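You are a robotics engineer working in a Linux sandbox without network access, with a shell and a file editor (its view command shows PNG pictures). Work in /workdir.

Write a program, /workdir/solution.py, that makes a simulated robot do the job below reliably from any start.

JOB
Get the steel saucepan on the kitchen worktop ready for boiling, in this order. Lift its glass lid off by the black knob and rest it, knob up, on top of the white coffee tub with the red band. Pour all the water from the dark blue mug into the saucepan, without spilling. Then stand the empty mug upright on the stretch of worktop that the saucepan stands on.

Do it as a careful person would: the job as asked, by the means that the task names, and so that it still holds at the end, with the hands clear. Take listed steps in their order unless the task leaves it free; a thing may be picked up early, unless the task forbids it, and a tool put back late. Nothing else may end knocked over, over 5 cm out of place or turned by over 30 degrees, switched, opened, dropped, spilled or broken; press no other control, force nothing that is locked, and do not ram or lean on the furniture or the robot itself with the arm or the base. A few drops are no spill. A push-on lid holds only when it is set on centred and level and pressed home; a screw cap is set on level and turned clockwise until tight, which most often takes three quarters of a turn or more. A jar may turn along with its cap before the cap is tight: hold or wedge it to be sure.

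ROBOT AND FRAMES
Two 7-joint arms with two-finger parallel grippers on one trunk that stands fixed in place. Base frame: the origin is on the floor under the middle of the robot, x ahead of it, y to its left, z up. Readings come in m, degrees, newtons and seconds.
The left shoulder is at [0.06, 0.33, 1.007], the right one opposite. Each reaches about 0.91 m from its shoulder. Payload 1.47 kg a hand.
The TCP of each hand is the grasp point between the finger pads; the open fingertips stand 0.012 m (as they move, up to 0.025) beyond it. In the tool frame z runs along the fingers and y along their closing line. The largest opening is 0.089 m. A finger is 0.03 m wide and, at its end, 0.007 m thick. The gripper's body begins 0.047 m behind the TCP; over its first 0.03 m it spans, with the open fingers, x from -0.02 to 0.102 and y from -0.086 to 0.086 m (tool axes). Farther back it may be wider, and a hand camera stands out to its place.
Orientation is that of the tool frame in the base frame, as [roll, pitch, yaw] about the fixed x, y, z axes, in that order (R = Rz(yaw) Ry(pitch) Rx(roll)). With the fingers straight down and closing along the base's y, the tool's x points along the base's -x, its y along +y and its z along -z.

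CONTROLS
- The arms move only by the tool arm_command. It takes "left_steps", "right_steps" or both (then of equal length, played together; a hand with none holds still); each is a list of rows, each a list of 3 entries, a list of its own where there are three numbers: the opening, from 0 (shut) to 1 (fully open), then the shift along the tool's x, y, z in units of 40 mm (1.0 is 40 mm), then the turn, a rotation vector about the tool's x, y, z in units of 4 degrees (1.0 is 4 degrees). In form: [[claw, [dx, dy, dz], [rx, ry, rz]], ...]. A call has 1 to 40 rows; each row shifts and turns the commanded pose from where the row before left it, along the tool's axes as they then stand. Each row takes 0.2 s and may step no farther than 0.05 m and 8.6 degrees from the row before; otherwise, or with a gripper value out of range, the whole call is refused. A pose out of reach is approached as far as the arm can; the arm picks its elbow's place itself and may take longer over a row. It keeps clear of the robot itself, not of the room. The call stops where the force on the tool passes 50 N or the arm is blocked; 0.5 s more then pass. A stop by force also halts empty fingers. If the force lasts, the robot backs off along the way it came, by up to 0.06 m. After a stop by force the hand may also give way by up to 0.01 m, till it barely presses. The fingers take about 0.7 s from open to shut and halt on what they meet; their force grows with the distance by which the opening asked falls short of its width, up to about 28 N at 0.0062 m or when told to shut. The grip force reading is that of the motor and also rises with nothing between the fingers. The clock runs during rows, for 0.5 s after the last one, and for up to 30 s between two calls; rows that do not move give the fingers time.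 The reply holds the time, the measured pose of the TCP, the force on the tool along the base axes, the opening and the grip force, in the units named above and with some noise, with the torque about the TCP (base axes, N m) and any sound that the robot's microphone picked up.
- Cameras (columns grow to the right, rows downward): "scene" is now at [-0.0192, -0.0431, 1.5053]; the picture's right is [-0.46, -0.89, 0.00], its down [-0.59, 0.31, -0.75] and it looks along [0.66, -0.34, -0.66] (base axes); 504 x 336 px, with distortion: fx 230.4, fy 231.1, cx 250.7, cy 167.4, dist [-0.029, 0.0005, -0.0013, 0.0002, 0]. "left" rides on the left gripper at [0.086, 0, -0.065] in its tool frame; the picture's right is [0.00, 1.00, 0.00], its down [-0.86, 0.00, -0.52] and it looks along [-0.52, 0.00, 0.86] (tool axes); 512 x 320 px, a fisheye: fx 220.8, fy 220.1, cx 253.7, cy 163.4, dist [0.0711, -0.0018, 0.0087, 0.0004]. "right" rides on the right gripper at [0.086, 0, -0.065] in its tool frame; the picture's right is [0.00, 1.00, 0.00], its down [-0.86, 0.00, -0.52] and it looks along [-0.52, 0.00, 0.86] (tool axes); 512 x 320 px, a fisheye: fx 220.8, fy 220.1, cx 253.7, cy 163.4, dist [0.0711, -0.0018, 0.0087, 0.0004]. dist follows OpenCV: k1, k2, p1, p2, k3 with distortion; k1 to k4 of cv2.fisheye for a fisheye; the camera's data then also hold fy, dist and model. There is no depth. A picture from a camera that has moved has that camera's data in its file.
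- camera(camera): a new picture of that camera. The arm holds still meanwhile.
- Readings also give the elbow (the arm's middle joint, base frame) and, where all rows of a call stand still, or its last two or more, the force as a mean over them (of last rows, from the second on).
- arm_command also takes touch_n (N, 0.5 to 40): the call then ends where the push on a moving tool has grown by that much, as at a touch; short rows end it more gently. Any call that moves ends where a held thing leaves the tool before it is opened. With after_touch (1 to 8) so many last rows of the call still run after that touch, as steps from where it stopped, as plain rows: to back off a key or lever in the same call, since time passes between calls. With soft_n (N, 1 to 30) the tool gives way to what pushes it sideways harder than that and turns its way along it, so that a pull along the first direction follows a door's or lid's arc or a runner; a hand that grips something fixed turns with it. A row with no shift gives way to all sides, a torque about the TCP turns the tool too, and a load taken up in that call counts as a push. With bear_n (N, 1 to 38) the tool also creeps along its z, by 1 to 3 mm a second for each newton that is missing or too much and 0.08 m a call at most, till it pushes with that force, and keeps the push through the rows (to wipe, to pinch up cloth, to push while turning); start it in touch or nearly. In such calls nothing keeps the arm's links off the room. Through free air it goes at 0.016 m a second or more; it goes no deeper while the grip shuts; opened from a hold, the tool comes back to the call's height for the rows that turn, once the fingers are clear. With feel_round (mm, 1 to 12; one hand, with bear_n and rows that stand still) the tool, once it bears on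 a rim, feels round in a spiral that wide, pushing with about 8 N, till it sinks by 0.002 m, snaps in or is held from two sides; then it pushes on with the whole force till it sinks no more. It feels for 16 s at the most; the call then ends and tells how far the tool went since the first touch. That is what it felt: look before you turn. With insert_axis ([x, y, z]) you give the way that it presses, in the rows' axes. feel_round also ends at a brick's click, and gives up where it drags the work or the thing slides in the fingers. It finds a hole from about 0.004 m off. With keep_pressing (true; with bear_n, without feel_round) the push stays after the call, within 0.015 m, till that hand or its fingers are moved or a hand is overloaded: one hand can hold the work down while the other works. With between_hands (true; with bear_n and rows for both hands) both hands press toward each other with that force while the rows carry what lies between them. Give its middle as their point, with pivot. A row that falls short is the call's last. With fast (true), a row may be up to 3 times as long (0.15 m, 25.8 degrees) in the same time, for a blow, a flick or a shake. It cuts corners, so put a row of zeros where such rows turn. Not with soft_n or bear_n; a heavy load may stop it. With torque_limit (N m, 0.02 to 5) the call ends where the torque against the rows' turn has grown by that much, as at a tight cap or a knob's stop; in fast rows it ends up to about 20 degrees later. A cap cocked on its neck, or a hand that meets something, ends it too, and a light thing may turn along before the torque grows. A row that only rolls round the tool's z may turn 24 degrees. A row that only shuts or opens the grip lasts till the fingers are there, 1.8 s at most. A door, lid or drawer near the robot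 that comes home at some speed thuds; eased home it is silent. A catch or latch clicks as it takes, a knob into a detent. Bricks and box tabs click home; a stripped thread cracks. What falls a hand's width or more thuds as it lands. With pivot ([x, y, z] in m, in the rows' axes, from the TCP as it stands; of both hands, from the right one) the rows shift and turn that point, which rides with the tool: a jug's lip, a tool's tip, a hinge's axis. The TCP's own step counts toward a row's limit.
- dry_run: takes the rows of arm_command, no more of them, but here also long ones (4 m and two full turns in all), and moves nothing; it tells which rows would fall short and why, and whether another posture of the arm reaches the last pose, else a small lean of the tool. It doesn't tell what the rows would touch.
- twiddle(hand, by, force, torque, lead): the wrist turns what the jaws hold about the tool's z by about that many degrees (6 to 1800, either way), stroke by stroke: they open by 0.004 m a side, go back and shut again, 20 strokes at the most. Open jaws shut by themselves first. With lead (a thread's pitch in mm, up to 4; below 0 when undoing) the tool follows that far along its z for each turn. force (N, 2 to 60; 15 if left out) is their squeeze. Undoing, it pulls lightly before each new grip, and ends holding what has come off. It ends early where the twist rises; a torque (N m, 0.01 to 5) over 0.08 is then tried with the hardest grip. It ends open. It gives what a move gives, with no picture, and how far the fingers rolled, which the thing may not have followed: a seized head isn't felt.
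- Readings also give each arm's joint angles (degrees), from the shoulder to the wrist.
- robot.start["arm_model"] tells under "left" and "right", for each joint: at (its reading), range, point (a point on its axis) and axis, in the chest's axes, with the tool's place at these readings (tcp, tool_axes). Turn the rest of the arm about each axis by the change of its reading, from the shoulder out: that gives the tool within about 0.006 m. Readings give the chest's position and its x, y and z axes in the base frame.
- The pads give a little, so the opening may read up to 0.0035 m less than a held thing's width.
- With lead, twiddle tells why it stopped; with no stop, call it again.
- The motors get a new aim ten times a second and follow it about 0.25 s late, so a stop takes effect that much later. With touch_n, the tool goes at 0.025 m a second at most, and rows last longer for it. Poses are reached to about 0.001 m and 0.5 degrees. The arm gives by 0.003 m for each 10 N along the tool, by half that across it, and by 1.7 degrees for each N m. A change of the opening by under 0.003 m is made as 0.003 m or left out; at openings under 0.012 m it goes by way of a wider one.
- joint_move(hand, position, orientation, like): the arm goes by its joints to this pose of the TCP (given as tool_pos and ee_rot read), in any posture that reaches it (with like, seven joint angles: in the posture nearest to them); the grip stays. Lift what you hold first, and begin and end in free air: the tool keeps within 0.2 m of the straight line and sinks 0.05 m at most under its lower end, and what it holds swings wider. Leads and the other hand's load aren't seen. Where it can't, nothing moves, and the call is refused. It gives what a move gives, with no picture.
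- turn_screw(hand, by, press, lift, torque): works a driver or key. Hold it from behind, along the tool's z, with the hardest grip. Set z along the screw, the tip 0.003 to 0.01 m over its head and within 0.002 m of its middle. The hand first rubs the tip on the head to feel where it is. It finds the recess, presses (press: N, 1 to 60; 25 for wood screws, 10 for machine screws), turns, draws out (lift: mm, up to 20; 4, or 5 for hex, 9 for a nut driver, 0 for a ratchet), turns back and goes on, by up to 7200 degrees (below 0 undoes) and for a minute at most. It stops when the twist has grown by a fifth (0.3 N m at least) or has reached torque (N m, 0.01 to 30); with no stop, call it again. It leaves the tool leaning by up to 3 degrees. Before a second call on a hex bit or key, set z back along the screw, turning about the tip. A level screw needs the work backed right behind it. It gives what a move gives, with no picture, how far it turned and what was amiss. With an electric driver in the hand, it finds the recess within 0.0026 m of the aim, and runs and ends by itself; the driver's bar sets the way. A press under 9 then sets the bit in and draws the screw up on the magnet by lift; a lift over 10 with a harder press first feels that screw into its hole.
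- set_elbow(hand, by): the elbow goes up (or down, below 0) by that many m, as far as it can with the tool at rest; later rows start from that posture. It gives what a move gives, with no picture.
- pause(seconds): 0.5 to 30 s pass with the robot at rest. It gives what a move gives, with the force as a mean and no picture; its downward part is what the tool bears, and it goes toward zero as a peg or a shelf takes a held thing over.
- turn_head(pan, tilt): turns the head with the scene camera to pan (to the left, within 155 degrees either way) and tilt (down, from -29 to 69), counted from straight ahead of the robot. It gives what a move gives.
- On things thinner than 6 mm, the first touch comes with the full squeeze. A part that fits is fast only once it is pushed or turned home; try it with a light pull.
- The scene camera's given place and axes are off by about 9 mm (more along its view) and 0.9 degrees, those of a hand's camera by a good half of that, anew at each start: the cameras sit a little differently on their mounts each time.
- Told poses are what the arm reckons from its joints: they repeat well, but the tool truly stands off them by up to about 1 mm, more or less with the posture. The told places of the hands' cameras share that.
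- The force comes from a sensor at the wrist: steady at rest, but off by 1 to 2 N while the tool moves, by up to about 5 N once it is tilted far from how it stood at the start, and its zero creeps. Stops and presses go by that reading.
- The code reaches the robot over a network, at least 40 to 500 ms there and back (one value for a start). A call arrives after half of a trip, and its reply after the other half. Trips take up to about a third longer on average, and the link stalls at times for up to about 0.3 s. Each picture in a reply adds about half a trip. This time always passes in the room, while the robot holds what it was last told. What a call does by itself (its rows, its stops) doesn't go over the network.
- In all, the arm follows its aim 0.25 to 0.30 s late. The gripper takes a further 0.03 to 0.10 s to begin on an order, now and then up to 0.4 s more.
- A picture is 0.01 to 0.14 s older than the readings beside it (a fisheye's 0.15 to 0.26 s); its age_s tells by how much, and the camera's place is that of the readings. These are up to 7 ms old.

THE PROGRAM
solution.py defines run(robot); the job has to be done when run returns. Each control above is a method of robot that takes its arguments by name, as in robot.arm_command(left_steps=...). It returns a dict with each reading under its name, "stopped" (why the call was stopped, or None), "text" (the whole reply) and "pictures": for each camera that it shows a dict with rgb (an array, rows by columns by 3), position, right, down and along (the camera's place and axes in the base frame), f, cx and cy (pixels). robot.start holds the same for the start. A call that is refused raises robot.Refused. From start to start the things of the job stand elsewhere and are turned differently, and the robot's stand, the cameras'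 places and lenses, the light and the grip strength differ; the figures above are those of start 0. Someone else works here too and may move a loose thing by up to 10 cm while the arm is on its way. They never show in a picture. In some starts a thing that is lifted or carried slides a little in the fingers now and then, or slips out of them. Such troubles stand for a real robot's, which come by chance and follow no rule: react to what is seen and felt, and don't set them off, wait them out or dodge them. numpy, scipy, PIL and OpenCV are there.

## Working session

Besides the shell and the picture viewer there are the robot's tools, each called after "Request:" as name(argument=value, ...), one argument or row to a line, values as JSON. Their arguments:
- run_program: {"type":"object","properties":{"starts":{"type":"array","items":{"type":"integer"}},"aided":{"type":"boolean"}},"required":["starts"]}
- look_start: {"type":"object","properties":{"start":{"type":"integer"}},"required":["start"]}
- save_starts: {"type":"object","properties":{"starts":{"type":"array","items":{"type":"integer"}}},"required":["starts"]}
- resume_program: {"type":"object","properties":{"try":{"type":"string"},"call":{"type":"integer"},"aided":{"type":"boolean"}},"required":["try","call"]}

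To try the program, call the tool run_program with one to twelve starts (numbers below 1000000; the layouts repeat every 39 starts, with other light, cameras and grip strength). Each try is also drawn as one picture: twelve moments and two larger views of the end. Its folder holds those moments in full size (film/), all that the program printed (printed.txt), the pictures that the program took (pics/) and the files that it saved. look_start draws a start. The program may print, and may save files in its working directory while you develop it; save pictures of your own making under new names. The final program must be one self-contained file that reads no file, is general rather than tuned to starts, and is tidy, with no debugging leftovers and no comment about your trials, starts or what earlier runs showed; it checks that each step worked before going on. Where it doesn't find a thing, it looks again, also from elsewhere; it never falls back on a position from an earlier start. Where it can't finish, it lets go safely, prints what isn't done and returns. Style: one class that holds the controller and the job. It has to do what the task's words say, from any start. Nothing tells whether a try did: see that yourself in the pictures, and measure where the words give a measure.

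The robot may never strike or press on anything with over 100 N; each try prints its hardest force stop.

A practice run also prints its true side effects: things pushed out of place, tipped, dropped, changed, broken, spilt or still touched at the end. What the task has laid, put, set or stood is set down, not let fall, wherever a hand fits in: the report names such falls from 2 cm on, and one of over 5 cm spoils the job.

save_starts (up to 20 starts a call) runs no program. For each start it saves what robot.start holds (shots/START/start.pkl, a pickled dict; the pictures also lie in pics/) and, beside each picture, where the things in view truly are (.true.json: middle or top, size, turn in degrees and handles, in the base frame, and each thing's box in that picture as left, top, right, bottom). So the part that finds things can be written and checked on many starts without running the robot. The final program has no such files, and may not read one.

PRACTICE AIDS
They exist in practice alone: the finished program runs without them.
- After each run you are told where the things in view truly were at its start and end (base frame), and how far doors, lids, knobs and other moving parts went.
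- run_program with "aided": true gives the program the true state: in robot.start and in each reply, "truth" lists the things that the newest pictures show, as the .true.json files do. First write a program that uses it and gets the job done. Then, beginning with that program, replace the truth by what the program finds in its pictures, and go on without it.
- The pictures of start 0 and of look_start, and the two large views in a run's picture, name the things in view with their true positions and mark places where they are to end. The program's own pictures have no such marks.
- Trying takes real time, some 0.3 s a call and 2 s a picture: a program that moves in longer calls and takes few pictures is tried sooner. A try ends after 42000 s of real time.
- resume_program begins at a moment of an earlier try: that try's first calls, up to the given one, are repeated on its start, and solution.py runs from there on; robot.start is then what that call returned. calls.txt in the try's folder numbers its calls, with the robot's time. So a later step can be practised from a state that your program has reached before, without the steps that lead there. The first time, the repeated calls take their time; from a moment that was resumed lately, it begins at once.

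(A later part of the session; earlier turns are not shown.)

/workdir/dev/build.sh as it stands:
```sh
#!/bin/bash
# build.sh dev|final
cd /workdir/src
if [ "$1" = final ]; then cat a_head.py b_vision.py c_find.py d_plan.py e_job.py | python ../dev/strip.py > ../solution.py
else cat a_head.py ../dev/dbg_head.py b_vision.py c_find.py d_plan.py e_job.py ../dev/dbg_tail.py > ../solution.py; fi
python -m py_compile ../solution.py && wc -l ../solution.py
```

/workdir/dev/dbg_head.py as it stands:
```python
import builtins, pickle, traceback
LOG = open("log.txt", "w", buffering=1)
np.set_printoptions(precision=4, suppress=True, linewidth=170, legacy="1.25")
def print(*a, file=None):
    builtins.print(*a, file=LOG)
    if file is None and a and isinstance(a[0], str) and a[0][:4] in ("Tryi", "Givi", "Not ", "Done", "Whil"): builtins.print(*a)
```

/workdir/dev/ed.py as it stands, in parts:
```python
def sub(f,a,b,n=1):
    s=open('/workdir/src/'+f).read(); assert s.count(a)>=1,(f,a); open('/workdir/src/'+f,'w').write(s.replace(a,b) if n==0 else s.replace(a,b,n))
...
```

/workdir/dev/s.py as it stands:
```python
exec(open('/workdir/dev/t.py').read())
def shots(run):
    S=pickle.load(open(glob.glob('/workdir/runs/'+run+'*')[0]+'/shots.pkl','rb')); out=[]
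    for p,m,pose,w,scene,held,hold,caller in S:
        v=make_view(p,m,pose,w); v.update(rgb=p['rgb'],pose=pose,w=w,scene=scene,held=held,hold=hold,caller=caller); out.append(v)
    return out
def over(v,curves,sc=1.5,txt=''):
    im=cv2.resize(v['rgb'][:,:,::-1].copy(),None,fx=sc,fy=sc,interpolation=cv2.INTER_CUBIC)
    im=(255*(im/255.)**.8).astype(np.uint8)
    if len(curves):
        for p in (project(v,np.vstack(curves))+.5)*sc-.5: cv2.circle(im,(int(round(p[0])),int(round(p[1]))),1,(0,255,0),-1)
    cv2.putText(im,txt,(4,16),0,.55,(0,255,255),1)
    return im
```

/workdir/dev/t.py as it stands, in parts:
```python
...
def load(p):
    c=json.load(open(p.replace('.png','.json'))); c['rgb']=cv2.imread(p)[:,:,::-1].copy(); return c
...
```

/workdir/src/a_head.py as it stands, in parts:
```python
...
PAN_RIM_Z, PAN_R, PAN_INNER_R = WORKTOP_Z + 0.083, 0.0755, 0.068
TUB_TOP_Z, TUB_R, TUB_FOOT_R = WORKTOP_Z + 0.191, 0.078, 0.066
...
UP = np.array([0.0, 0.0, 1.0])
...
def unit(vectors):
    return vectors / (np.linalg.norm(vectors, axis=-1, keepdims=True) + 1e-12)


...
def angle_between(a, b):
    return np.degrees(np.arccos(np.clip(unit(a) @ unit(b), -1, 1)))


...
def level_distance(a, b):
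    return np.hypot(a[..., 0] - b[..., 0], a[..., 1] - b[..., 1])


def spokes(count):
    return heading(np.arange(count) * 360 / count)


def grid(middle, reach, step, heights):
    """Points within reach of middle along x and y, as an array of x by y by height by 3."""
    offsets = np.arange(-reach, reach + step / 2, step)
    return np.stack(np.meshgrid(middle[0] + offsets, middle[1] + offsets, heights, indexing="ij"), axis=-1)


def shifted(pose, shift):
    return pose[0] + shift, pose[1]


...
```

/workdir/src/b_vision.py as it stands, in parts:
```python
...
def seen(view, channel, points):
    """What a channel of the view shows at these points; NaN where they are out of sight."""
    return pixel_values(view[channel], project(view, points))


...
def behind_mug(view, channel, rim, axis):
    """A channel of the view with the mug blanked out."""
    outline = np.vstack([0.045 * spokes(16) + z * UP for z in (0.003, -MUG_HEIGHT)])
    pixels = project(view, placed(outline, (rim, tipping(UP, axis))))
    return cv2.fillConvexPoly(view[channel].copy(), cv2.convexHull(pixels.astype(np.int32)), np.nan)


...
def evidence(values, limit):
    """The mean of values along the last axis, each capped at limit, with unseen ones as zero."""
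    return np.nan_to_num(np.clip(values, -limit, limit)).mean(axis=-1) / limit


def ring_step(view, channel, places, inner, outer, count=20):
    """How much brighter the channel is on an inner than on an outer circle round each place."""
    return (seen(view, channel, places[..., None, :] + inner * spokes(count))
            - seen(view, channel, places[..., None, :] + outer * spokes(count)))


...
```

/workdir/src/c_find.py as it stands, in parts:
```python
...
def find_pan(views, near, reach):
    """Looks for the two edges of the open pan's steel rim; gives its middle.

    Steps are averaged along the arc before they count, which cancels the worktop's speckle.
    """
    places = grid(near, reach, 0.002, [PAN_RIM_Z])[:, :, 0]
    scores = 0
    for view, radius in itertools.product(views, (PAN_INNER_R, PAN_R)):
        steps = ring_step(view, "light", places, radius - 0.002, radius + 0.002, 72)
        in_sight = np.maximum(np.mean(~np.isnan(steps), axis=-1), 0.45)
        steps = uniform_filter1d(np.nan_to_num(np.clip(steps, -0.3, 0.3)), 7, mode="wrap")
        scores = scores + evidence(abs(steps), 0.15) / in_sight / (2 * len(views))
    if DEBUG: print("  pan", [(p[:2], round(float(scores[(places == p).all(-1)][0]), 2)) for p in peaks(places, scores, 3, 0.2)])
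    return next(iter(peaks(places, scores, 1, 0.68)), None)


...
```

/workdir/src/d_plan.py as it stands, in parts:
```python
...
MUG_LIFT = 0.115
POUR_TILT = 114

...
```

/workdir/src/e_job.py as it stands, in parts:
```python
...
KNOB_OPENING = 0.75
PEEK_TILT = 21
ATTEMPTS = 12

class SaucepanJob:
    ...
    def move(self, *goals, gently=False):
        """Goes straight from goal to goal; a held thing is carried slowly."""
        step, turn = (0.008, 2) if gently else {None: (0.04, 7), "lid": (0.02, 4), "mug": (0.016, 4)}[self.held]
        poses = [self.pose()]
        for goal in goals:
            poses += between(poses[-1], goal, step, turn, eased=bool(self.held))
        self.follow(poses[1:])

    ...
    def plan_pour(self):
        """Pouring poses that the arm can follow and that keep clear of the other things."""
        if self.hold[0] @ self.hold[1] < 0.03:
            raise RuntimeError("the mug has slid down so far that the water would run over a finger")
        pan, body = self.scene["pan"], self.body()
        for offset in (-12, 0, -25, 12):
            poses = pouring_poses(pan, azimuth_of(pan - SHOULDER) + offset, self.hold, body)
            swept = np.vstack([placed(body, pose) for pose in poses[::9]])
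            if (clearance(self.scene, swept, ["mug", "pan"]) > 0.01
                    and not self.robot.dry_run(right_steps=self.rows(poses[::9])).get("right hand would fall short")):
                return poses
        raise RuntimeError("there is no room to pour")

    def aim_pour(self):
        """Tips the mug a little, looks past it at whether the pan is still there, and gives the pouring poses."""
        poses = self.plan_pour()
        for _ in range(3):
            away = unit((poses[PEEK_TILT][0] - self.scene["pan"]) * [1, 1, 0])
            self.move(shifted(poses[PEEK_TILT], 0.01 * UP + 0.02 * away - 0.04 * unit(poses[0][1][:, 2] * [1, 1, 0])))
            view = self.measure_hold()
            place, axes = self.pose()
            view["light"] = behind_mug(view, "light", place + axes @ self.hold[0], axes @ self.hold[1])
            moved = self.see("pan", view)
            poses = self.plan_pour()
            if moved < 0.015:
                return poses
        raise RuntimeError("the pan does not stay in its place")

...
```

View /workdir/dev/v.png

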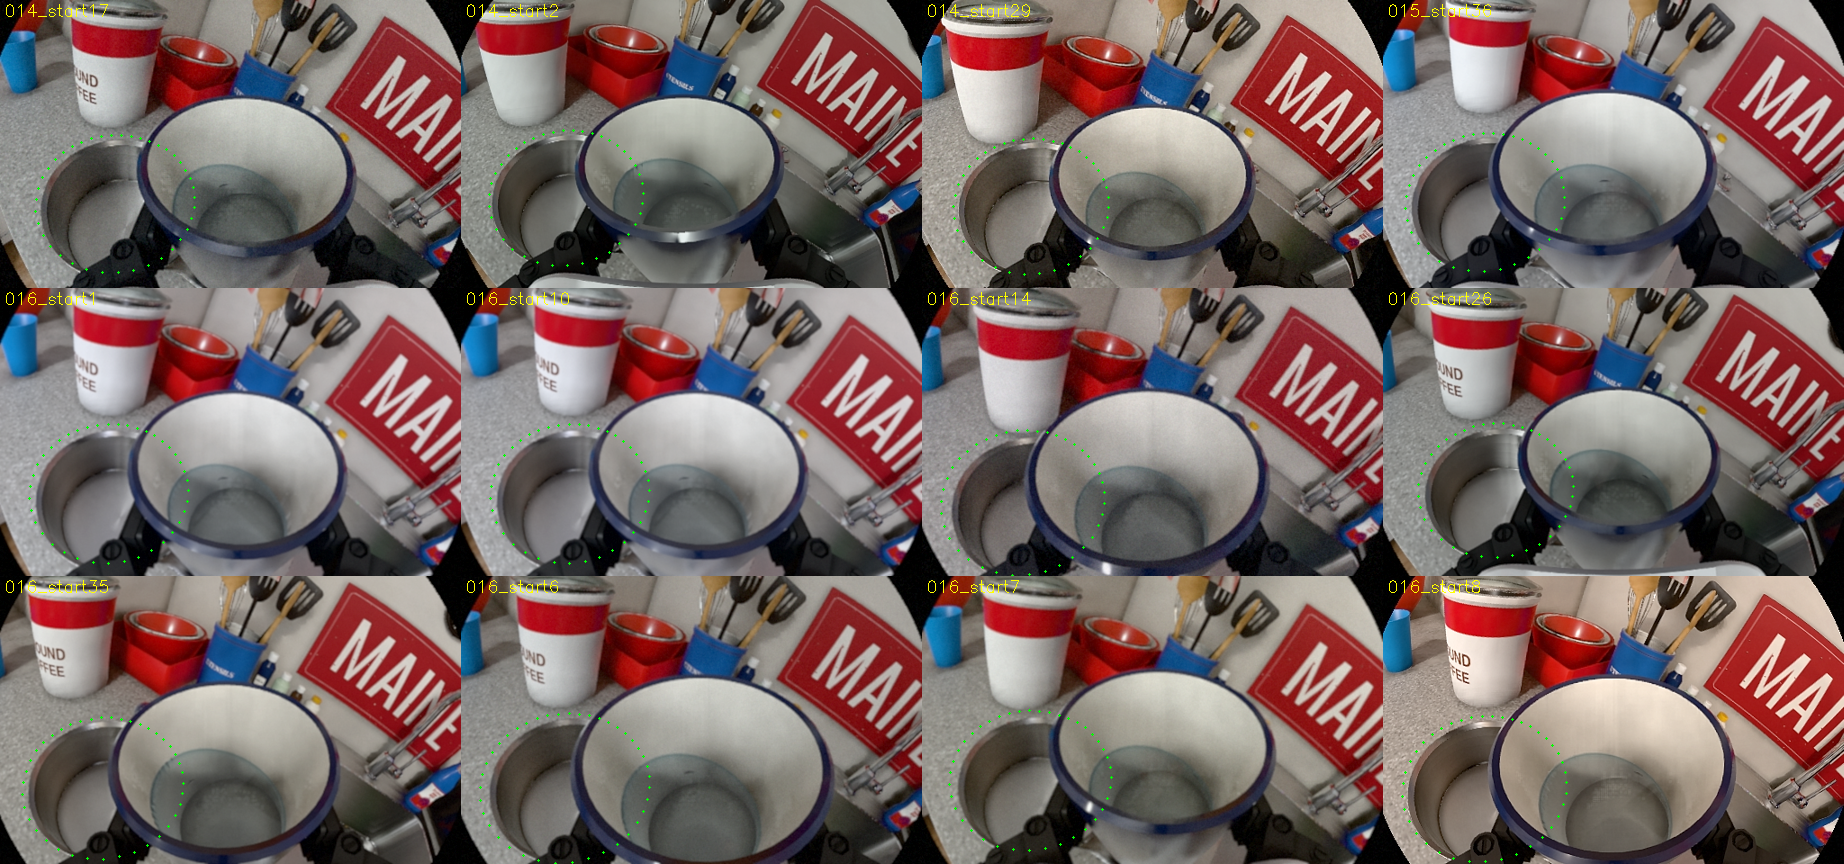

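```bash
cd /workdir && cat > dev/pk2.py <<'E'
exec(open('/workdir/dev/s.py').read())
DEBUG=False
def sc(view,near,reach,floor):
    places = grid(near, reach, 0.002, [PAN_RIM_Z])[:, :, 0]
    scores = 0; ins=0
    for radius in (PAN_INNER_R, PAN_R):
        steps = ring_step(view, "light", places, radius - 0.002, radius + 0.002, 72)
        i=np.mean(~np.isnan(steps), axis=-1); ins=ins+i/2
        in_sight = np.maximum(i, floor)
        steps = uniform_filter1d(np.nan_to_num(np.clip(steps, -0.3, 0.3)), 7, mode="wrap")
        scores = scores + evidence(abs(steps), 0.15) / in_sight / 2
    d=level_distance(places,near)
    t=np.where(d<0.012,scores,0); f=np.where(d>0.02,scores,0)
    i=np.unravel_index(t.argmax(),t.shape)
    return t.max(),f.max(),ins[i],(places[i]-near)[:2]*1000
for r in ['013_start16','014_start0','014_start17','014_start2','014_start29','015_start29','015_start36','016_start1','016_start10','016_start14','016_start26','016_start35','016_start6','016_start7','016_start8']:
    for v in shots(r):
        if v['caller']=='measure_hold' and v['held']=='mug':
            t=angle_between(v['pose'][1]@v['hold'][1],UP)
            if 15<t<30:
                place,axes=v['pose']
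                v['light']=behind_mug(v,'light',place+axes@v['hold'][0],axes@v['hold'][1])
                print(r,[np.round(sc(v,v['scene']['pan'],0.13,f)[:2],2).tolist() for f in (.45,.4,.35)],sc(v,v['scene']['pan'],0.02,.4)[2:]); break
E
python dev/pk2.py
```

```text
013_start16 [[0.8, 0.51], [0.9, 0.57], [1.01, 0.61]] (np.float64(0.35416666666666663), array([-6., -8.]))
014_start0 [[0.8, 0.53], [0.9, 0.54], [1.03, 0.62]] (np.float64(0.3402777777777778), array([-6., -8.]))
014_start17 [[0.82, 0.55], [0.92, 0.62], [1.02, 0.7]] (np.float64(0.3611111111111111), array([-8., -6.]))
014_start2 [[0.69, 0.65], [0.78, 0.7], [0.89, 0.7]] (np.float64(0.3402777777777778), array([-6., -4.]))
014_start29 [[0.82, 0.67], [0.92, 0.73], [1.02, 0.79]] (np.float64(0.3611111111111111), array([-6., -6.]))
015_start29 [[0.83, 0.65], [0.92, 0.65], [0.93, 0.65]] (np.float64(0.4027777777777778), array([-4., -4.]))
015_start36 [[0.7, 0.5], [0.79, 0.5], [0.9, 0.57]] (np.float64(0.2916666666666667), array([-8., -8.]))
016_start1 [[0.73, 0.51], [0.82, 0.57], [0.91, 0.65]] (np.float64(0.3611111111111111), array([-8., -8.]))
016_start10 [[0.73, 0.51], [0.82, 0.57], [0.91, 0.65]] (np.float64(0.3611111111111111), array([-8., -8.]))
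016_start14 [[0.58, 0.53], [0.65, 0.58], [0.75, 0.66]] (np.float64(0.32638888888888884), array([  0., -10.]))
016_start26 [[0.8, 0.66], [0.9, 0.71], [0.99, 0.75]] (np.float64(0.3611111111111111), array([-8., -8.]))
016_start35 [[0.79, 0.53], [0.88, 0.53], [1.01, 0.58]] (np.float64(0.3402777777777778), array([-6., -6.]))
016_start6 [[0.75, 0.57], [0.84, 0.57], [0.96, 0.61]] (np.float64(0.3125), array([ -6., -10.]))
016_start7 [[0.71, 0.54], [0.8, 0.61], [0.91, 0.7]] (np.float64(0.32638888888888884), array([ -6., -10.]))
016_start8 [[0.73, 0.52], [0.82, 0.52], [0.94, 0.57]] (np.float64(0.3125), array([-6., -6.]))
```

```bash
cd /workdir && ls runs/016_start14 && for r in 016_start14 016_start7 016_start8 016_start1 014_start17; do echo $r; grep -h 'see pan\|see lid' runs/$r/log.txt | tr '\n' ' '; echo; s=${r#*start}; python - <<E
import json,glob
for f in glob.glob('/workdir/shots/$s/pics/*scene*.true.json'):
    T=json.load(open(f)); T=T if isinstance(T,list) else T.get('things',T)
    for t in T:
        if 'sauce' in t['name']: print('   ',t['name'],t.get('centre'),t.get('size'))
E
done
```

```text
calls.txt
film
film.png
log.txt
pics
printed.txt
shots.pkl
solution.py
016_start14
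see lid [ 0.5457 -0.3465  1.0251] see lid [ 0.7687 -0.2823  1.1423] see pan [ 0.5497 -0.3365  0.993 ] see pan [ 0.5417 -0.3485  0.993 ] 
    saucepan lid [0.544, -0.347, 1.008] [0.153, 0.153, 0.05]
    saucepan [0.494, -0.397, 0.951] [0.293, 0.151, 0.083]
016_start7
see lid [ 0.5105 -0.3113  1.025 ] see lid [ 0.7393 -0.2193  1.1423] see pan [ 0.5125 -0.3033  0.993 ] see pan [ 0.5045 -0.3133  0.993 ] 
    saucepan lid [0.509, -0.311, 1.008] [0.153, 0.153, 0.05]
    saucepan [0.459, -0.361, 0.951] [0.293, 0.151, 0.083]
016_start8
see lid [ 0.5098 -0.3111  1.0259] see lid [ 0.7531 -0.2364  1.1446] see pan [ 0.5118 -0.3051  0.993 ] see pan [ 0.5118 -0.3071  0.993 ] see pan [ 0.5058 -0.3131  0.993 ] 
    saucepan lid [0.509, -0.311, 1.008] [0.153, 0.153, 0.05]
    saucepan [0.459, -0.361, 0.951] [0.293, 0.151, 0.083]
016_start1
see lid [ 0.5098 -0.3816  1.0264] see lid [ 0.7526 -0.3064  1.1441] see pan [ 0.5118 -0.3776  0.993 ] see pan [ 0.5058 -0.3836  0.993 ] 
    saucepan lid [0.509, -0.382, 1.008] [0.153, 0.153, 0.05]
    saucepan [0.459, -0.432, 0.951] [0.293, 0.151, 0.083]
014_start17
see lid [ 0.6518 -0.3116  1.0278] see lid [ 0.8977 -0.2344  1.1465] see pan [ 0.6558 -0.3056  0.993 ] see pan [ 0.6478 -0.3116  0.993 ] 
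    saucepan lid [0.651, -0.311, 1.008] [0.153, 0.153, 0.05]
    saucepan [0.601, -0.361, 0.951] [0.293, 0.151, 0.083]
```

```bash
cd /workdir && cat > dev/pk3.py <<'E'
exec(open('/workdir/dev/s.py').read())
DEBUG=False
ims=[]
for r in ['014_start17','014_start2','014_start29','015_start36','016_start1','016_start10','016_start14','016_start26','016_start35','016_start6','016_start7','016_start8']:
    S=[v for v in shots(r) if v['caller']=='measure_hold' and v['held']=='lid']
    v=S[-1]; tub=v['scene']['tub']
    ims.append(over(v,[tub+TUB_R*spokes(40),tub+0.06*spokes(40)],0.9,r))
    print(r,np.round(seen(v,'white',tub+0.06*spokes(16)),1), np.round(seen(v,'white',tub+0.13*spokes(16)),1))
rows=[np.hstack(ims[i:i+4]) for i in range(0,len(ims)//4*4,4)]
cv2.imwrite('/workdir/dev/v.png',np.vstack(rows))
E
python dev/pk3.py
```

```text
014_start17 [0.9 1.1 nan 0.8 nan nan nan nan nan nan nan nan nan nan nan 0.8] [0.8 1.  0.9 0.8 0.1 nan nan nan nan nan nan nan 0.1 0.1 0.1 0.1]
014_start2 [0.8 nan nan nan nan nan nan nan nan nan nan nan nan nan nan 0.8] [0.8 1.4 0.9 0.9 nan nan nan nan nan nan nan nan 0.1 0.6 0.1 0.1]
014_start29 [0.9 1.  nan 0.9 nan nan nan nan nan nan nan nan 0.8 nan nan 0.8] [0.8 1.4 0.7 0.1 nan nan nan nan nan nan nan nan 0.7 0.1 0.2 0.1]
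015_start36 [0.9 nan nan nan nan nan nan nan nan nan nan nan 0.7 0.7 nan 0.8] [0.9 1.2 0.7 1.  nan nan nan nan nan nan nan nan 0.1 0.1 0.1 0.1]
016_start1 [0.9 1.1 1.1 0.9 nan nan nan nan nan nan nan nan 0.5 nan 0.8 0.8] [0.8 1.  0.9 0.8 0.1 nan nan nan nan nan nan nan 0.1 0.1 0.  0.1]
016_start10 [0.9 1.1 1.1 0.9 nan nan nan nan nan nan nan nan 0.5 nan 0.8 0.8] [0.8 1.  0.9 0.8 0.1 nan nan nan nan nan nan nan 0.1 0.1 0.  0.1]
016_start14 [0.9 1.2 nan 1.  nan nan nan nan nan nan nan nan 0.7 nan 0.8 0.9] [0.3 1.  1.  0.6 0.8 nan nan nan nan nan nan nan 0.1 0.1 0.1 0.1]
016_start26 [0.9 nan nan 0.9 nan nan nan nan nan nan nan nan nan nan nan 0.8] [0.7 0.9 0.8 0.7 nan nan nan nan nan nan nan nan 0.1 0.1 0.1 0.1]
016_start35 [0.8 1.1 nan nan nan nan nan nan nan nan nan nan 0.6 nan nan 0.8] [0.9 1.4 0.8 0.9 0.  nan nan nan nan nan nan nan 0.  0.  0.1 0.1]
016_start6 [0.9 1.1 nan 1.  nan nan nan nan nan nan nan nan nan nan nan 0.8] [0.8 1.  0.9 0.9 0.1 nan nan nan nan nan nan nan 0.1 0.1 0.1 0.1]
016_start7 [0.8 nan nan 0.9 nan nan nan nan nan nan nan nan nan nan nan 0.8] [0.8 1.5 0.9 0.9 nan nan nan nan nan nan nan nan 0.1 0.9 0.1 0.6]
016_start8 [0.8 1.1 nan 0.8 nan nan nan nan nan nan nan nan nan nan 0.8 0.8] [0.8 0.9 0.9 0.9 0.2 nan nan nan nan nan nan nan 0.1 0.1 0.  0.1]
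```

View /workdir/dev/v.png

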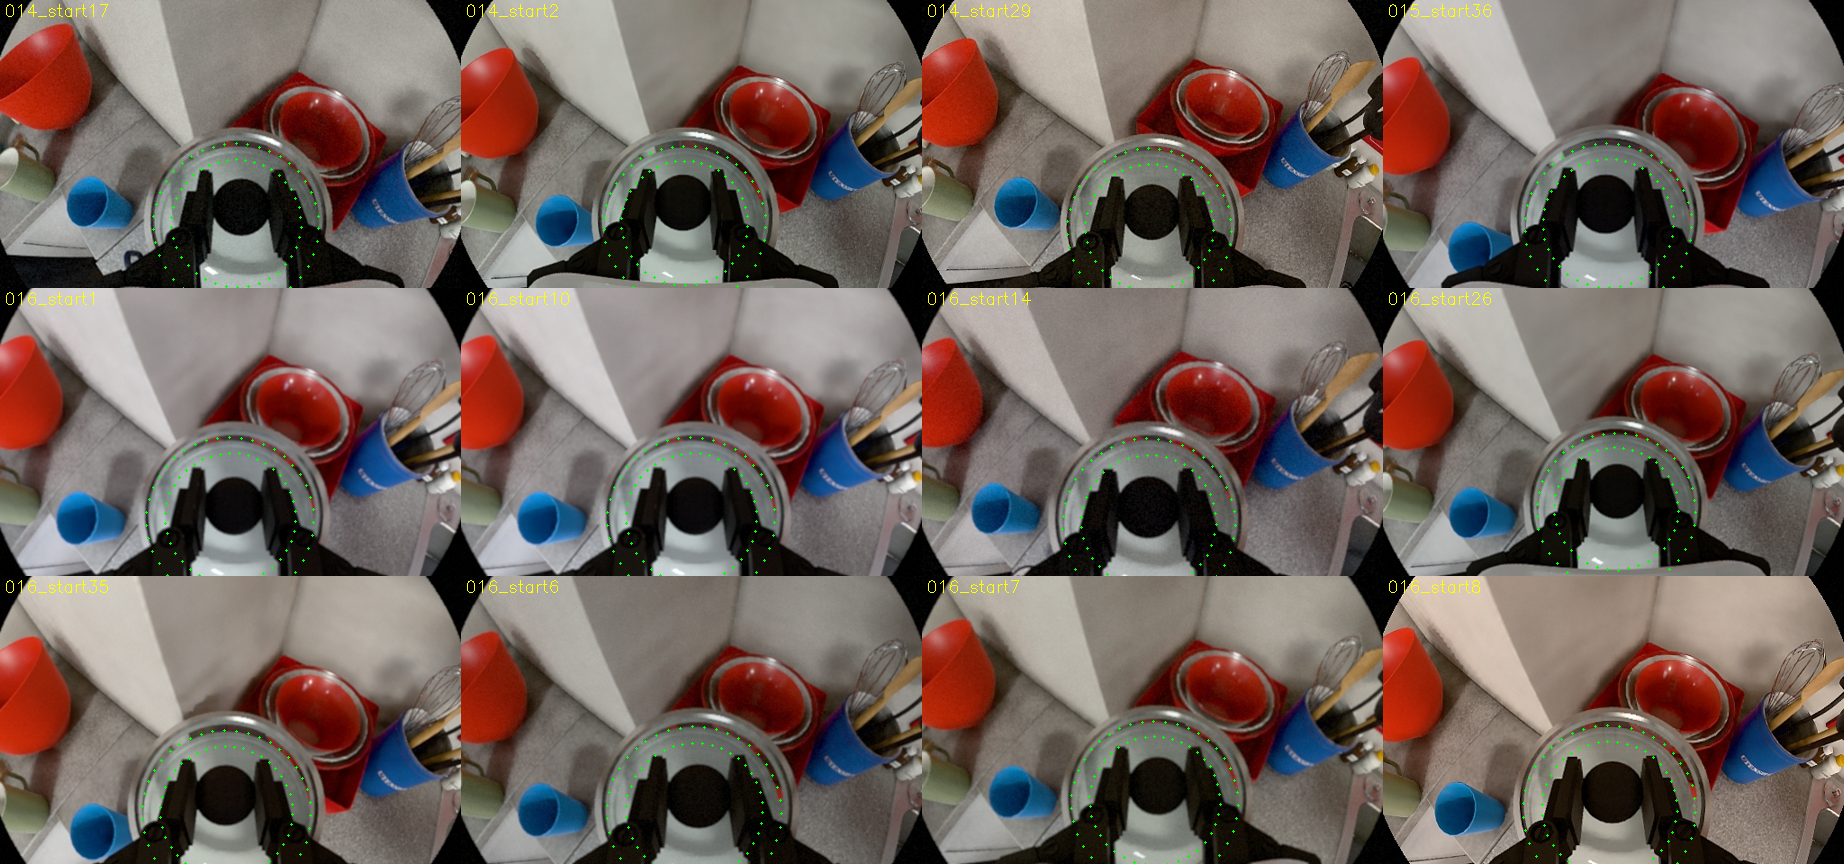

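```bash
cd /workdir && python - <<'E'
exec(open('/workdir/dev/ed.py').read())
import os; os.chdir('/workdir/src')
print(open('/workdir/dev/ed.py').read())
E
```

```text
def sub(f,a,b,n=1):
    s=open('/workdir/src/'+f).read(); assert s.count(a)>=1,(f,a); open('/workdir/src/'+f,'w').write(s.replace(a,b) if n==0 else s.replace(a,b,n))
def block(f,a,b,new):
    s=open('/workdir/src/'+f).read(); i=s.index(a); j=s.index(b,i); open('/workdir/src/'+f,'w').write(s[:i]+new+s[j:])
```

```bash
cd /workdir && python - <<'E'
exec(open('/workdir/dev/ed.py').read())
sub('c_find.py','axis=-1), 0.45)','axis=-1), 0.4)')
sub('d_plan.py','POUR_TILT = 114','PEEK_TILT, POUR_TILT = 21, 114')
sub('e_job.py','PEEK_TILT = 21\n','')
open('/workdir/src/d_plan.py','a').write('''
def peeking_pose(pan, poses):
    """A pose near the start of the pour, back and aside, from which the pan shows past the mug."""
    pose = poses[PEEK_TILT]
    aside, ahead = unit(np.array([pose[0] - pan, pose[1][:, 2]]) * [1, 1, 0])
    return shifted(pose, 0.01 * UP + 0.04 * aside - 0.045 * ahead)


''')
sub('e_job.py','''            away = unit((poses[PEEK_TILT][0] - self.scene["pan"]) * [1, 1, 0])
            self.move(shifted(poses[PEEK_TILT], 0.01 * UP + 0.02 * away - 0.04 * unit(poses[0][1][:, 2] * [1, 1, 0])))
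''','''            self.move(peeking_pose(self.scene["pan"], poses))
''')
sub('e_job.py','for pose in poses[::9]])\n            if (clearance','for pose in poses[::9] + [peeking_pose(pan, poses)]])\n            if (clearance')
E
tail -22 src/d_plan.py; dev/build.sh dev
```

```text
    axes = aim(azimuth, 10)
    axes = tipping(axes @ hold[1], UP) @ axes
    left = heading(azimuth + 90)
    lip = hold[0] + MUG_R * axes.T @ left
    poses = []
    for tilt in range(POUR_TILT + 1):
        tipped = spin(heading(azimuth), -tilt) @ axes
        pose = pan - 0.015 * left - tipped @ lip, tipped
        points = placed(load, pose)
        over_opening = np.clip(PAN_INNER_R - 0.01 - level_distance(points, pan), 0, 0.02)
        poses.append(shifted(pose, np.max(PAN_RIM_Z + 0.012 - over_opening - points[:, 2]) * UP))
    return poses



def peeking_pose(pan, poses):
    """A pose near the start of the pour, back and aside, from which the pan shows past the mug."""
    pose = poses[PEEK_TILT]
    aside, ahead = unit(np.array([pose[0] - pan, pose[1][:, 2]]) * [1, 1, 0])
    return shifted(pose, 0.01 * UP + 0.04 * aside - 0.045 * ahead)


1188 ../solution.py
```

Request:
run_program(
  starts=[42,43,44,48,50,51,52,54,57,58,59,60],
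)

```text
start 42: the program ran to its end; ended at 135 s after 61 calls; force stops 0; side effects: none; picture: runs/017_start42/film.png
truly, at the start (base frame, m): saucepan lid middle [0.509, -0.311, 1.008], turned -135.0 degrees; coffee tub middle [0.784, -0.212, 1.004], turned -127.0 degrees; mug middle [0.62, -0.089, 0.959], turned -43.0 degrees; saucepan middle [0.459, -0.361, 0.951], turned -135.0 degrees; left kitchen worktop top [0.715, -0.371, 0.91], turned -135.0 degrees; striped dish towel middle [0.593, -0.397, 1.379], its own corners [[0.585, -0.381, 1.164], [0.586, -0.437, 1.18], [0.524, -0.379, 1.581], [0.644, -0.375, 1.492]], 14% lying open; plastic cup middle [0.778, -0.014, 0.965], turned -135.0 degrees; lid middle [0.784, -0.212, 1.096], turned -127.0 degrees
truly, at the end (base frame, m): saucepan lid middle [0.784, -0.209, 1.126], turned -135.0 degrees; coffee tub middle [0.783, -0.213, 1.004], turned -128.0 degrees; mug middle [0.606, -0.191, 0.959], turned -58.0 degrees; saucepan middle [0.459, -0.361, 0.951], turned -135.0 degrees; left kitchen worktop top [0.715, -0.371, 0.91], turned -135.0 degrees; lid middle [0.783, -0.213, 1.096], turned -128.0 degrees; striped dish towel middle [0.593, -0.397, 1.379], its own corners [[0.585, -0.381, 1.164], [0.586, -0.437, 1.18], [0.524, -0.379, 1.581], [0.644, -0.375, 1.492]], 14% lying open; plastic cup middle [0.778, -0.014, 0.965], turned -135.0 degrees
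Done.

start 43: the program ran to its end; ended at 145 s after 62 calls; force stops 0; side effects: none; picture: runs/017_start43/film.png
truly, at the start (base frame, m): saucepan lid middle [0.509, -0.311, 1.008], turned -135.0 degrees; coffee tub middle [0.753, -0.237, 1.004], turned -135.0 degrees; mug middle [0.672, -0.119, 0.959], turned 30.0 degrees; saucepan middle [0.459, -0.361, 0.951], turned -135.0 degrees; left kitchen worktop top [0.715, -0.372, 0.91], turned -135.0 degrees; striped dish towel middle [0.593, -0.397, 1.379], its own corners [[0.585, -0.381, 1.164], [0.586, -0.437, 1.18], [0.524, -0.379, 1.581], [0.643, -0.375, 1.492]], 14% lying open
truly, at the end (base frame, m): saucepan lid middle [0.755, -0.235, 1.126], turned -135.0 degrees; coffee tub middle [0.753, -0.237, 1.004], turned -135.0 degrees; mug middle [0.631, -0.154, 0.959], turned 10.0 degrees; saucepan middle [0.459, -0.361, 0.951], turned -135.0 degrees; left kitchen worktop top [0.715, -0.372, 0.91], turned -135.0 degrees; lid middle [0.753, -0.237, 1.096], turned -135.0 degrees; striped dish towel middle [0.593, -0.397, 1.379], its own corners [[0.585, -0.381, 1.164], [0.586, -0.437, 1.18], [0.524, -0.379, 1.581], [0.643, -0.375, 1.492]], 14% lying open; plastic cup middle [0.778, -0.014, 0.965], turned -135.0 degrees
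truly, parts that move: left kitchen cupboard door turns from 0 (shut) to 94 (open) degrees: 0 at the start, 0 to 0 on the way, 0 at the end
Done.

start 44: the program ran to its end; ended at 183 s after 90 calls; force stops 0; side effects: none; picture: runs/017_start44/film.png
truly, at the start (base frame, m): saucepan lid middle [0.545, -0.276, 1.008], turned -135.0 degrees; coffee tub middle [0.788, -0.201, 1.004], turned -135.0 degrees; mug middle [0.688, -0.075, 0.959], turned -3.0 degrees; saucepan middle [0.495, -0.326, 0.951], turned -135.0 degrees; left kitchen worktop top [0.75, -0.336, 0.91], turned -135.0 degrees; striped dish towel middle [0.629, -0.361, 1.379], its own corners [[0.62, -0.345, 1.164], [0.622, -0.402, 1.18], [0.559, -0.344, 1.581], [0.679, -0.34, 1.492]], 14% lying open; lid middle [0.788, -0.201, 1.096], turned -135.0 degrees
truly, at the end (base frame, m): saucepan lid middle [0.79, -0.2, 1.126], turned -133.0 degrees; coffee tub middle [0.788, -0.201, 1.004], turned -135.0 degrees; mug middle [0.64, -0.153, 0.959], turned -48.0 degrees; saucepan middle [0.495, -0.326, 0.951], turned -135.0 degrees; left kitchen worktop top [0.75, -0.336, 0.91], turned -135.0 degrees; lid middle [0.788, -0.201, 1.096], turned -135.0 degrees; striped dish towel middle [0.629, -0.361, 1.379], its own corners [[0.62, -0.345, 1.164], [0.622, -0.402, 1.18], [0.559, -0.344, 1.581], [0.679, -0.34, 1.492]], 14% lying open; plastic cup middle [0.813, 0.021, 0.965], turned -135.0 degrees
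Trying again: the mug slipped out of the fingers
Done.

start 48: the program ran to its end; ended at 145 s after 73 calls; force stops 0; side effects: none; picture: runs/017_start48/film.png
truly, at the start (base frame, m): saucepan lid middle [0.509, -0.311, 1.008], turned -135.0 degrees; coffee tub middle [0.753, -0.237, 1.004], turned -135.0 degrees; mug middle [0.645, -0.088, 0.959], turned -29.0 degrees; saucepan middle [0.459, -0.361, 0.951], turned -135.0 degrees; left kitchen worktop top [0.715, -0.372, 0.91], turned -135.0 degrees; striped dish towel middle [0.593, -0.397, 1.379], its own corners [[0.585, -0.381, 1.164], [0.586, -0.437, 1.18], [0.524, -0.379, 1.581], [0.643, -0.375, 1.492]], 14% lying open
truly, at the end (base frame, m): saucepan lid middle [0.754, -0.236, 1.126], turned -135.0 degrees; coffee tub middle [0.753, -0.238, 1.004], turned -136.0 degrees; mug middle [0.593, -0.186, 0.959], turned -66.0 degrees; saucepan middle [0.459, -0.361, 0.951], turned -135.0 degrees; left kitchen worktop top [0.715, -0.372, 0.91], turned -135.0 degrees; lid middle [0.753, -0.238, 1.096], turned -136.0 degrees; striped dish towel middle [0.593, -0.397, 1.379], its own corners [[0.585, -0.381, 1.164], [0.586, -0.437, 1.18], [0.524, -0.379, 1.581], [0.643, -0.375, 1.492]], 14% lying open; plastic cup middle [0.778, -0.014, 0.965], turned -135.0 degrees
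Trying again: the mug slipped out of the fingers
Done.

start 50: the program ran to its end; ended at 177 s after 78 calls; force stops 0; side effects: none; picture: runs/017_start50/film.png
truly, at the start (base frame, m): saucepan lid middle [0.58, -0.311, 1.008], turned -135.0 degrees; coffee tub middle [0.844, -0.225, 1.004], turned 42.0 degrees; mug middle [0.681, -0.157, 0.959], turned 137.0 degrees; saucepan middle [0.53, -0.361, 0.951], turned -135.0 degrees; left kitchen worktop top [0.785, -0.372, 0.91], turned -135.0 degrees; striped dish towel middle [0.664, -0.397, 1.379], its own corners [[0.655, -0.381, 1.164], [0.657, -0.437, 1.18], [0.595, -0.379, 1.581], [0.714, -0.375, 1.492]], 14% lying open
truly, at the end (base frame, m): saucepan lid middle [0.845, -0.225, 1.126], turned -134.0 degrees; coffee tub middle [0.844, -0.225, 1.004], turned 41.0 degrees; mug middle [0.667, -0.2, 0.959], turned -84.0 degrees; saucepan middle [0.53, -0.361, 0.951], turned -135.0 degrees; left kitchen worktop top [0.785, -0.372, 0.91], turned -135.0 degrees; striped dish towel middle [0.664, -0.397, 1.379], its own corners [[0.655, -0.381, 1.164], [0.657, -0.437, 1.18], [0.595, -0.379, 1.581], [0.714, -0.375, 1.492]], 14% lying open; lid middle [0.844, -0.225, 1.096], turned 41.0 degrees; plastic cup middle [0.849, -0.014, 0.965], turned -135.0 degrees
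Done.

start 51: the program ran to its end; ended at 155 s after 73 calls; force stops 0; side effects: spilled 3 ml or g; something was spilt; picture: runs/017_start51/film.png
truly, at the start (base frame, m): saucepan lid middle [0.545, -0.346, 1.008], turned -135.0 degrees; coffee tub middle [0.788, -0.272, 1.004], turned -135.0 degrees; mug middle [0.641, -0.154, 0.959], turned -53.0 degrees; saucepan middle [0.495, -0.396, 0.951], turned -135.0 degrees; left kitchen worktop top [0.75, -0.407, 0.91], turned -135.0 degrees; striped dish towel middle [0.629, -0.432, 1.379], its own corners [[0.62, -0.416, 1.164], [0.622, -0.473, 1.18], [0.559, -0.415, 1.581], [0.679, -0.41, 1.492]], 14% lying open
truly, at the end (base frame, m): saucepan lid middle [0.789, -0.27, 1.126], turned -135.0 degrees; coffee tub middle [0.788, -0.272, 1.004], turned -135.0 degrees; mug middle [0.624, -0.223, 0.959], turned -73.0 degrees; saucepan middle [0.495, -0.396, 0.951], turned -135.0 degrees; left kitchen worktop top [0.75, -0.407, 0.91], turned -135.0 degrees; lid middle [0.788, -0.272, 1.096], turned -135.0 degrees; plastic cup middle [0.813, -0.049, 0.965], turned -135.0 degrees; striped dish towel middle [0.629, -0.432, 1.379], its own corners [[0.62, -0.416, 1.164], [0.622, -0.473, 1.18], [0.559, -0.415, 1.581], [0.679, -0.41, 1.492]], 14% lying open
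Trying again: the mug slipped out of the fingers
Done.

start 52: the program ran to its end; ended at 179 s after 77 calls; force stops 0; side effects: none; picture: runs/017_start52/film.png
truly, at the start (base frame, m): saucepan lid middle [0.509, -0.311, 1.008], turned -135.0 degrees; coffee tub middle [0.772, -0.219, 1.004], turned 130.0 degrees; mug middle [0.631, -0.125, 0.959], turned -152.0 degrees; saucepan middle [0.459, -0.361, 0.951], turned -135.0 degrees; left kitchen worktop top [0.715, -0.371, 0.91], turned -135.0 degrees; striped dish towel middle [0.593, -0.397, 1.379], its own corners [[0.585, -0.381, 1.164], [0.586, -0.437, 1.18], [0.524, -0.379, 1.581], [0.644, -0.375, 1.492]], 14% lying open
truly, at the end (base frame, m): saucepan lid middle [0.774, -0.217, 1.126], turned -135.0 degrees; coffee tub middle [0.772, -0.22, 1.004], turned 129.0 degrees; mug middle [0.593, -0.193, 0.959], turned -77.0 degrees; saucepan middle [0.459, -0.361, 0.951], turned -135.0 degrees; left kitchen worktop top [0.715, -0.371, 0.91], turned -135.0 degrees; lid middle [0.772, -0.22, 1.096], turned 129.0 degrees; striped dish towel middle [0.593, -0.397, 1.379], its own corners [[0.585, -0.381, 1.164], [0.586, -0.437, 1.18], [0.524, -0.379, 1.581], [0.644, -0.375, 1.492]], 14% lying open; plastic cup middle [0.778, -0.014, 0.965], turned -135.0 degrees
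Done.

start 54: the program ran to its end; ended at 127 s after 61 calls; force stops 0; side effects: none; picture: runs/017_start54/film.png
truly, at the start (base frame, m): saucepan lid middle [0.509, -0.382, 1.008], turned -135.0 degrees; coffee tub middle [0.753, -0.307, 1.004], turned -135.0 degrees; mug middle [0.628, -0.21, 0.959], turned 31.0 degrees; saucepan middle [0.459, -0.432, 0.951], turned -135.0 degrees; left kitchen worktop top [0.715, -0.442, 0.91], turned -135.0 degrees
truly, at the end (base frame, m): saucepan lid middle [0.753, -0.306, 1.126], turned -135.0 degrees; coffee tub middle [0.753, -0.307, 1.004], turned -135.0 degrees; mug middle [0.61, -0.235, 0.959], turned 10.0 degrees; saucepan middle [0.459, -0.432, 0.951], turned -135.0 degrees; left kitchen worktop top [0.715, -0.442, 0.91], turned -135.0 degrees; lid middle [0.753, -0.307, 1.096], turned -135.0 degrees; plastic cup middle [0.778, -0.085, 0.965], turned -135.0 degrees; striped dish towel middle [0.593, -0.467, 1.379], its own corners [[0.585, -0.451, 1.164], [0.586, -0.508, 1.18], [0.524, -0.45, 1.581], [0.644, -0.446, 1.492]], 14% lying open
truly, parts that move: left kitchen cupboard door turns from 0 (shut) to 94 (open) degrees: 0 at the start, 0 to 0 on the way, 0 at the end
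Done.

start 57: the program ran to its end; ended at 175 s after 77 calls; force stops 0; side effects: none; picture: runs/017_start57/film.png
truly, at the start (base frame, m): saucepan lid middle [0.509, -0.311, 1.008], turned -135.0 degrees; coffee tub middle [0.753, -0.237, 1.004], turned -135.0 degrees; mug middle [0.625, -0.111, 0.959], turned -174.0 degrees; saucepan middle [0.459, -0.361, 0.951], turned -135.0 degrees; left kitchen worktop top [0.715, -0.371, 0.91], turned -135.0 degrees; striped dish towel middle [0.593, -0.397, 1.379], its own corners [[0.585, -0.381, 1.164], [0.586, -0.437, 1.18], [0.524, -0.379, 1.581], [0.644, -0.375, 1.492]], 14% lying open; lid middle [0.753, -0.237, 1.096], turned -135.0 degrees; plastic cup middle [0.778, -0.014, 0.965], turned -135.0 degrees
truly, at the end (base frame, m): saucepan lid middle [0.754, -0.238, 1.126], turned -135.0 degrees; coffee tub middle [0.753, -0.236, 1.004], turned -135.0 degrees; mug middle [0.597, -0.195, 0.959], turned -75.0 degrees; saucepan middle [0.459, -0.361, 0.951], turned -135.0 degrees; left kitchen worktop top [0.715, -0.371, 0.91], turned -135.0 degrees; lid middle [0.753, -0.236, 1.096], turned -135.0 degrees; striped dish towel middle [0.593, -0.397, 1.379], its own corners [[0.585, -0.381, 1.164], [0.586, -0.437, 1.18], [0.524, -0.379, 1.581], [0.644, -0.375, 1.492]], 14% lying open; plastic cup middle [0.778, -0.014, 0.965], turned -135.0 degrees
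Done.

start 58: the program ran to its end; ended at 139 s after 62 calls; force stops 0; side effects: none; picture: runs/017_start58/film.png
truly, at the start (base frame, m): saucepan lid middle [0.509, -0.311, 1.008], turned -135.0 degrees; coffee tub middle [0.753, -0.237, 1.004], turned -135.0 degrees; mug middle [0.645, -0.122, 0.959], turned -26.0 degrees; saucepan middle [0.459, -0.361, 0.951], turned -135.0 degrees; left kitchen worktop top [0.715, -0.371, 0.91], turned -135.0 degrees; striped dish towel middle [0.593, -0.397, 1.379], its own corners [[0.585, -0.381, 1.164], [0.586, -0.437, 1.18], [0.524, -0.379, 1.581], [0.644, -0.375, 1.492]], 14% lying open
truly, at the end (base frame, m): saucepan lid middle [0.75, -0.238, 1.126], turned -133.0 degrees; coffee tub middle [0.753, -0.238, 1.004], turned -136.0 degrees; mug middle [0.596, -0.189, 0.959], turned -62.0 degrees; saucepan middle [0.459, -0.361, 0.951], turned -135.0 degrees; left kitchen worktop top [0.715, -0.371, 0.91], turned -135.0 degrees; lid middle [0.753, -0.238, 1.096], turned -136.0 degrees; striped dish towel middle [0.593, -0.397, 1.379], its own corners [[0.585, -0.381, 1.164], [0.586, -0.437, 1.18], [0.524, -0.379, 1.581], [0.644, -0.375, 1.492]], 14% lying open; plastic cup middle [0.778, -0.014, 0.965], turned -135.0 degrees
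truly, parts that move: left kitchen cupboard door turns from 0 (shut) to 94 (open) degrees: 0 at the start, 0 to 0 on the way, 0 at the end
Done.

start 59: the program ran to its end; ended at 137 s after 61 calls; force stops 0; side effects: none; picture: runs/017_start59/film.png
truly, at the start (base frame, m): saucepan lid middle [0.544, -0.276, 1.008], turned -135.0 degrees; coffee tub middle [0.824, -0.158, 1.004], turned -132.0 degrees; mug middle [0.681, -0.074, 0.959], turned -4.0 degrees; saucepan middle [0.494, -0.326, 0.951], turned -135.0 degrees; left kitchen worktop top [0.75, -0.336, 0.91], turned -135.0 degrees; striped dish towel middle [0.629, -0.361, 1.379], its own corners [[0.62, -0.345, 1.164], [0.622, -0.402, 1.18], [0.559, -0.344, 1.581], [0.679, -0.34, 1.492]], 14% lying open
truly, at the end (base frame, m): saucepan lid middle [0.826, -0.156, 1.126], turned -135.0 degrees; coffee tub middle [0.824, -0.158, 1.004], turned -132.0 degrees; mug middle [0.637, -0.142, 0.959], turned -33.0 degrees; saucepan middle [0.494, -0.326, 0.951], turned -135.0 degrees; left kitchen worktop top [0.75, -0.336, 0.91], turned -135.0 degrees; striped dish towel middle [0.629, -0.361, 1.379], its own corners [[0.62, -0.345, 1.164], [0.622, -0.402, 1.18], [0.559, -0.344, 1.581], [0.679, -0.34, 1.492]], 14% lying open; lid middle [0.824, -0.158, 1.096], turned -132.0 degrees; plastic cup middle [0.813, 0.021, 0.965], turned -135.0 degrees
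Done.

start 60: the program ran to its end; ended at 180 s after 77 calls; force stops 0; side effects: none; picture: runs/017_start60/film.png
truly, at the start (base frame, m): saucepan lid middle [0.509, -0.311, 1.008], turned -135.0 degrees; coffee tub middle [0.721, -0.281, 1.004], turned -45.0 degrees; mug middle [0.667, -0.111, 0.959], turned 61.0 degrees; saucepan middle [0.459, -0.361, 0.951], turned -135.0 degrees; left kitchen worktop top [0.715, -0.371, 0.91], turned -135.0 degrees; striped dish towel middle [0.593, -0.397, 1.379], its own corners [[0.585, -0.381, 1.164], [0.586, -0.437, 1.18], [0.524, -0.379, 1.581], [0.644, -0.375, 1.492]], 14% lying open
truly, at the end (base frame, m): saucepan lid middle [0.72, -0.28, 1.126], turned -135.0 degrees; coffee tub middle [0.721, -0.281, 1.004], turned -45.0 degrees; mug middle [0.615, -0.161, 0.959], turned -9.0 degrees; saucepan middle [0.459, -0.361, 0.951], turned -135.0 degrees; left kitchen worktop top [0.715, -0.371, 0.91], turned -135.0 degrees; lid middle [0.721, -0.281, 1.096], turned -45.0 degrees; striped dish towel middle [0.593, -0.397, 1.379], its own corners [[0.585, -0.381, 1.164], [0.586, -0.437, 1.18], [0.524, -0.379, 1.581], [0.644, -0.375, 1.492]], 14% lying open; plastic cup middle [0.778, -0.014, 0.965], turned -135.0 degrees
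truly, parts that move: left kitchen cupboard door turns from 0 (shut) to 94 (open) degrees: 0 at the start, 0 to 0 on the way, 0 at the end
Done.
```

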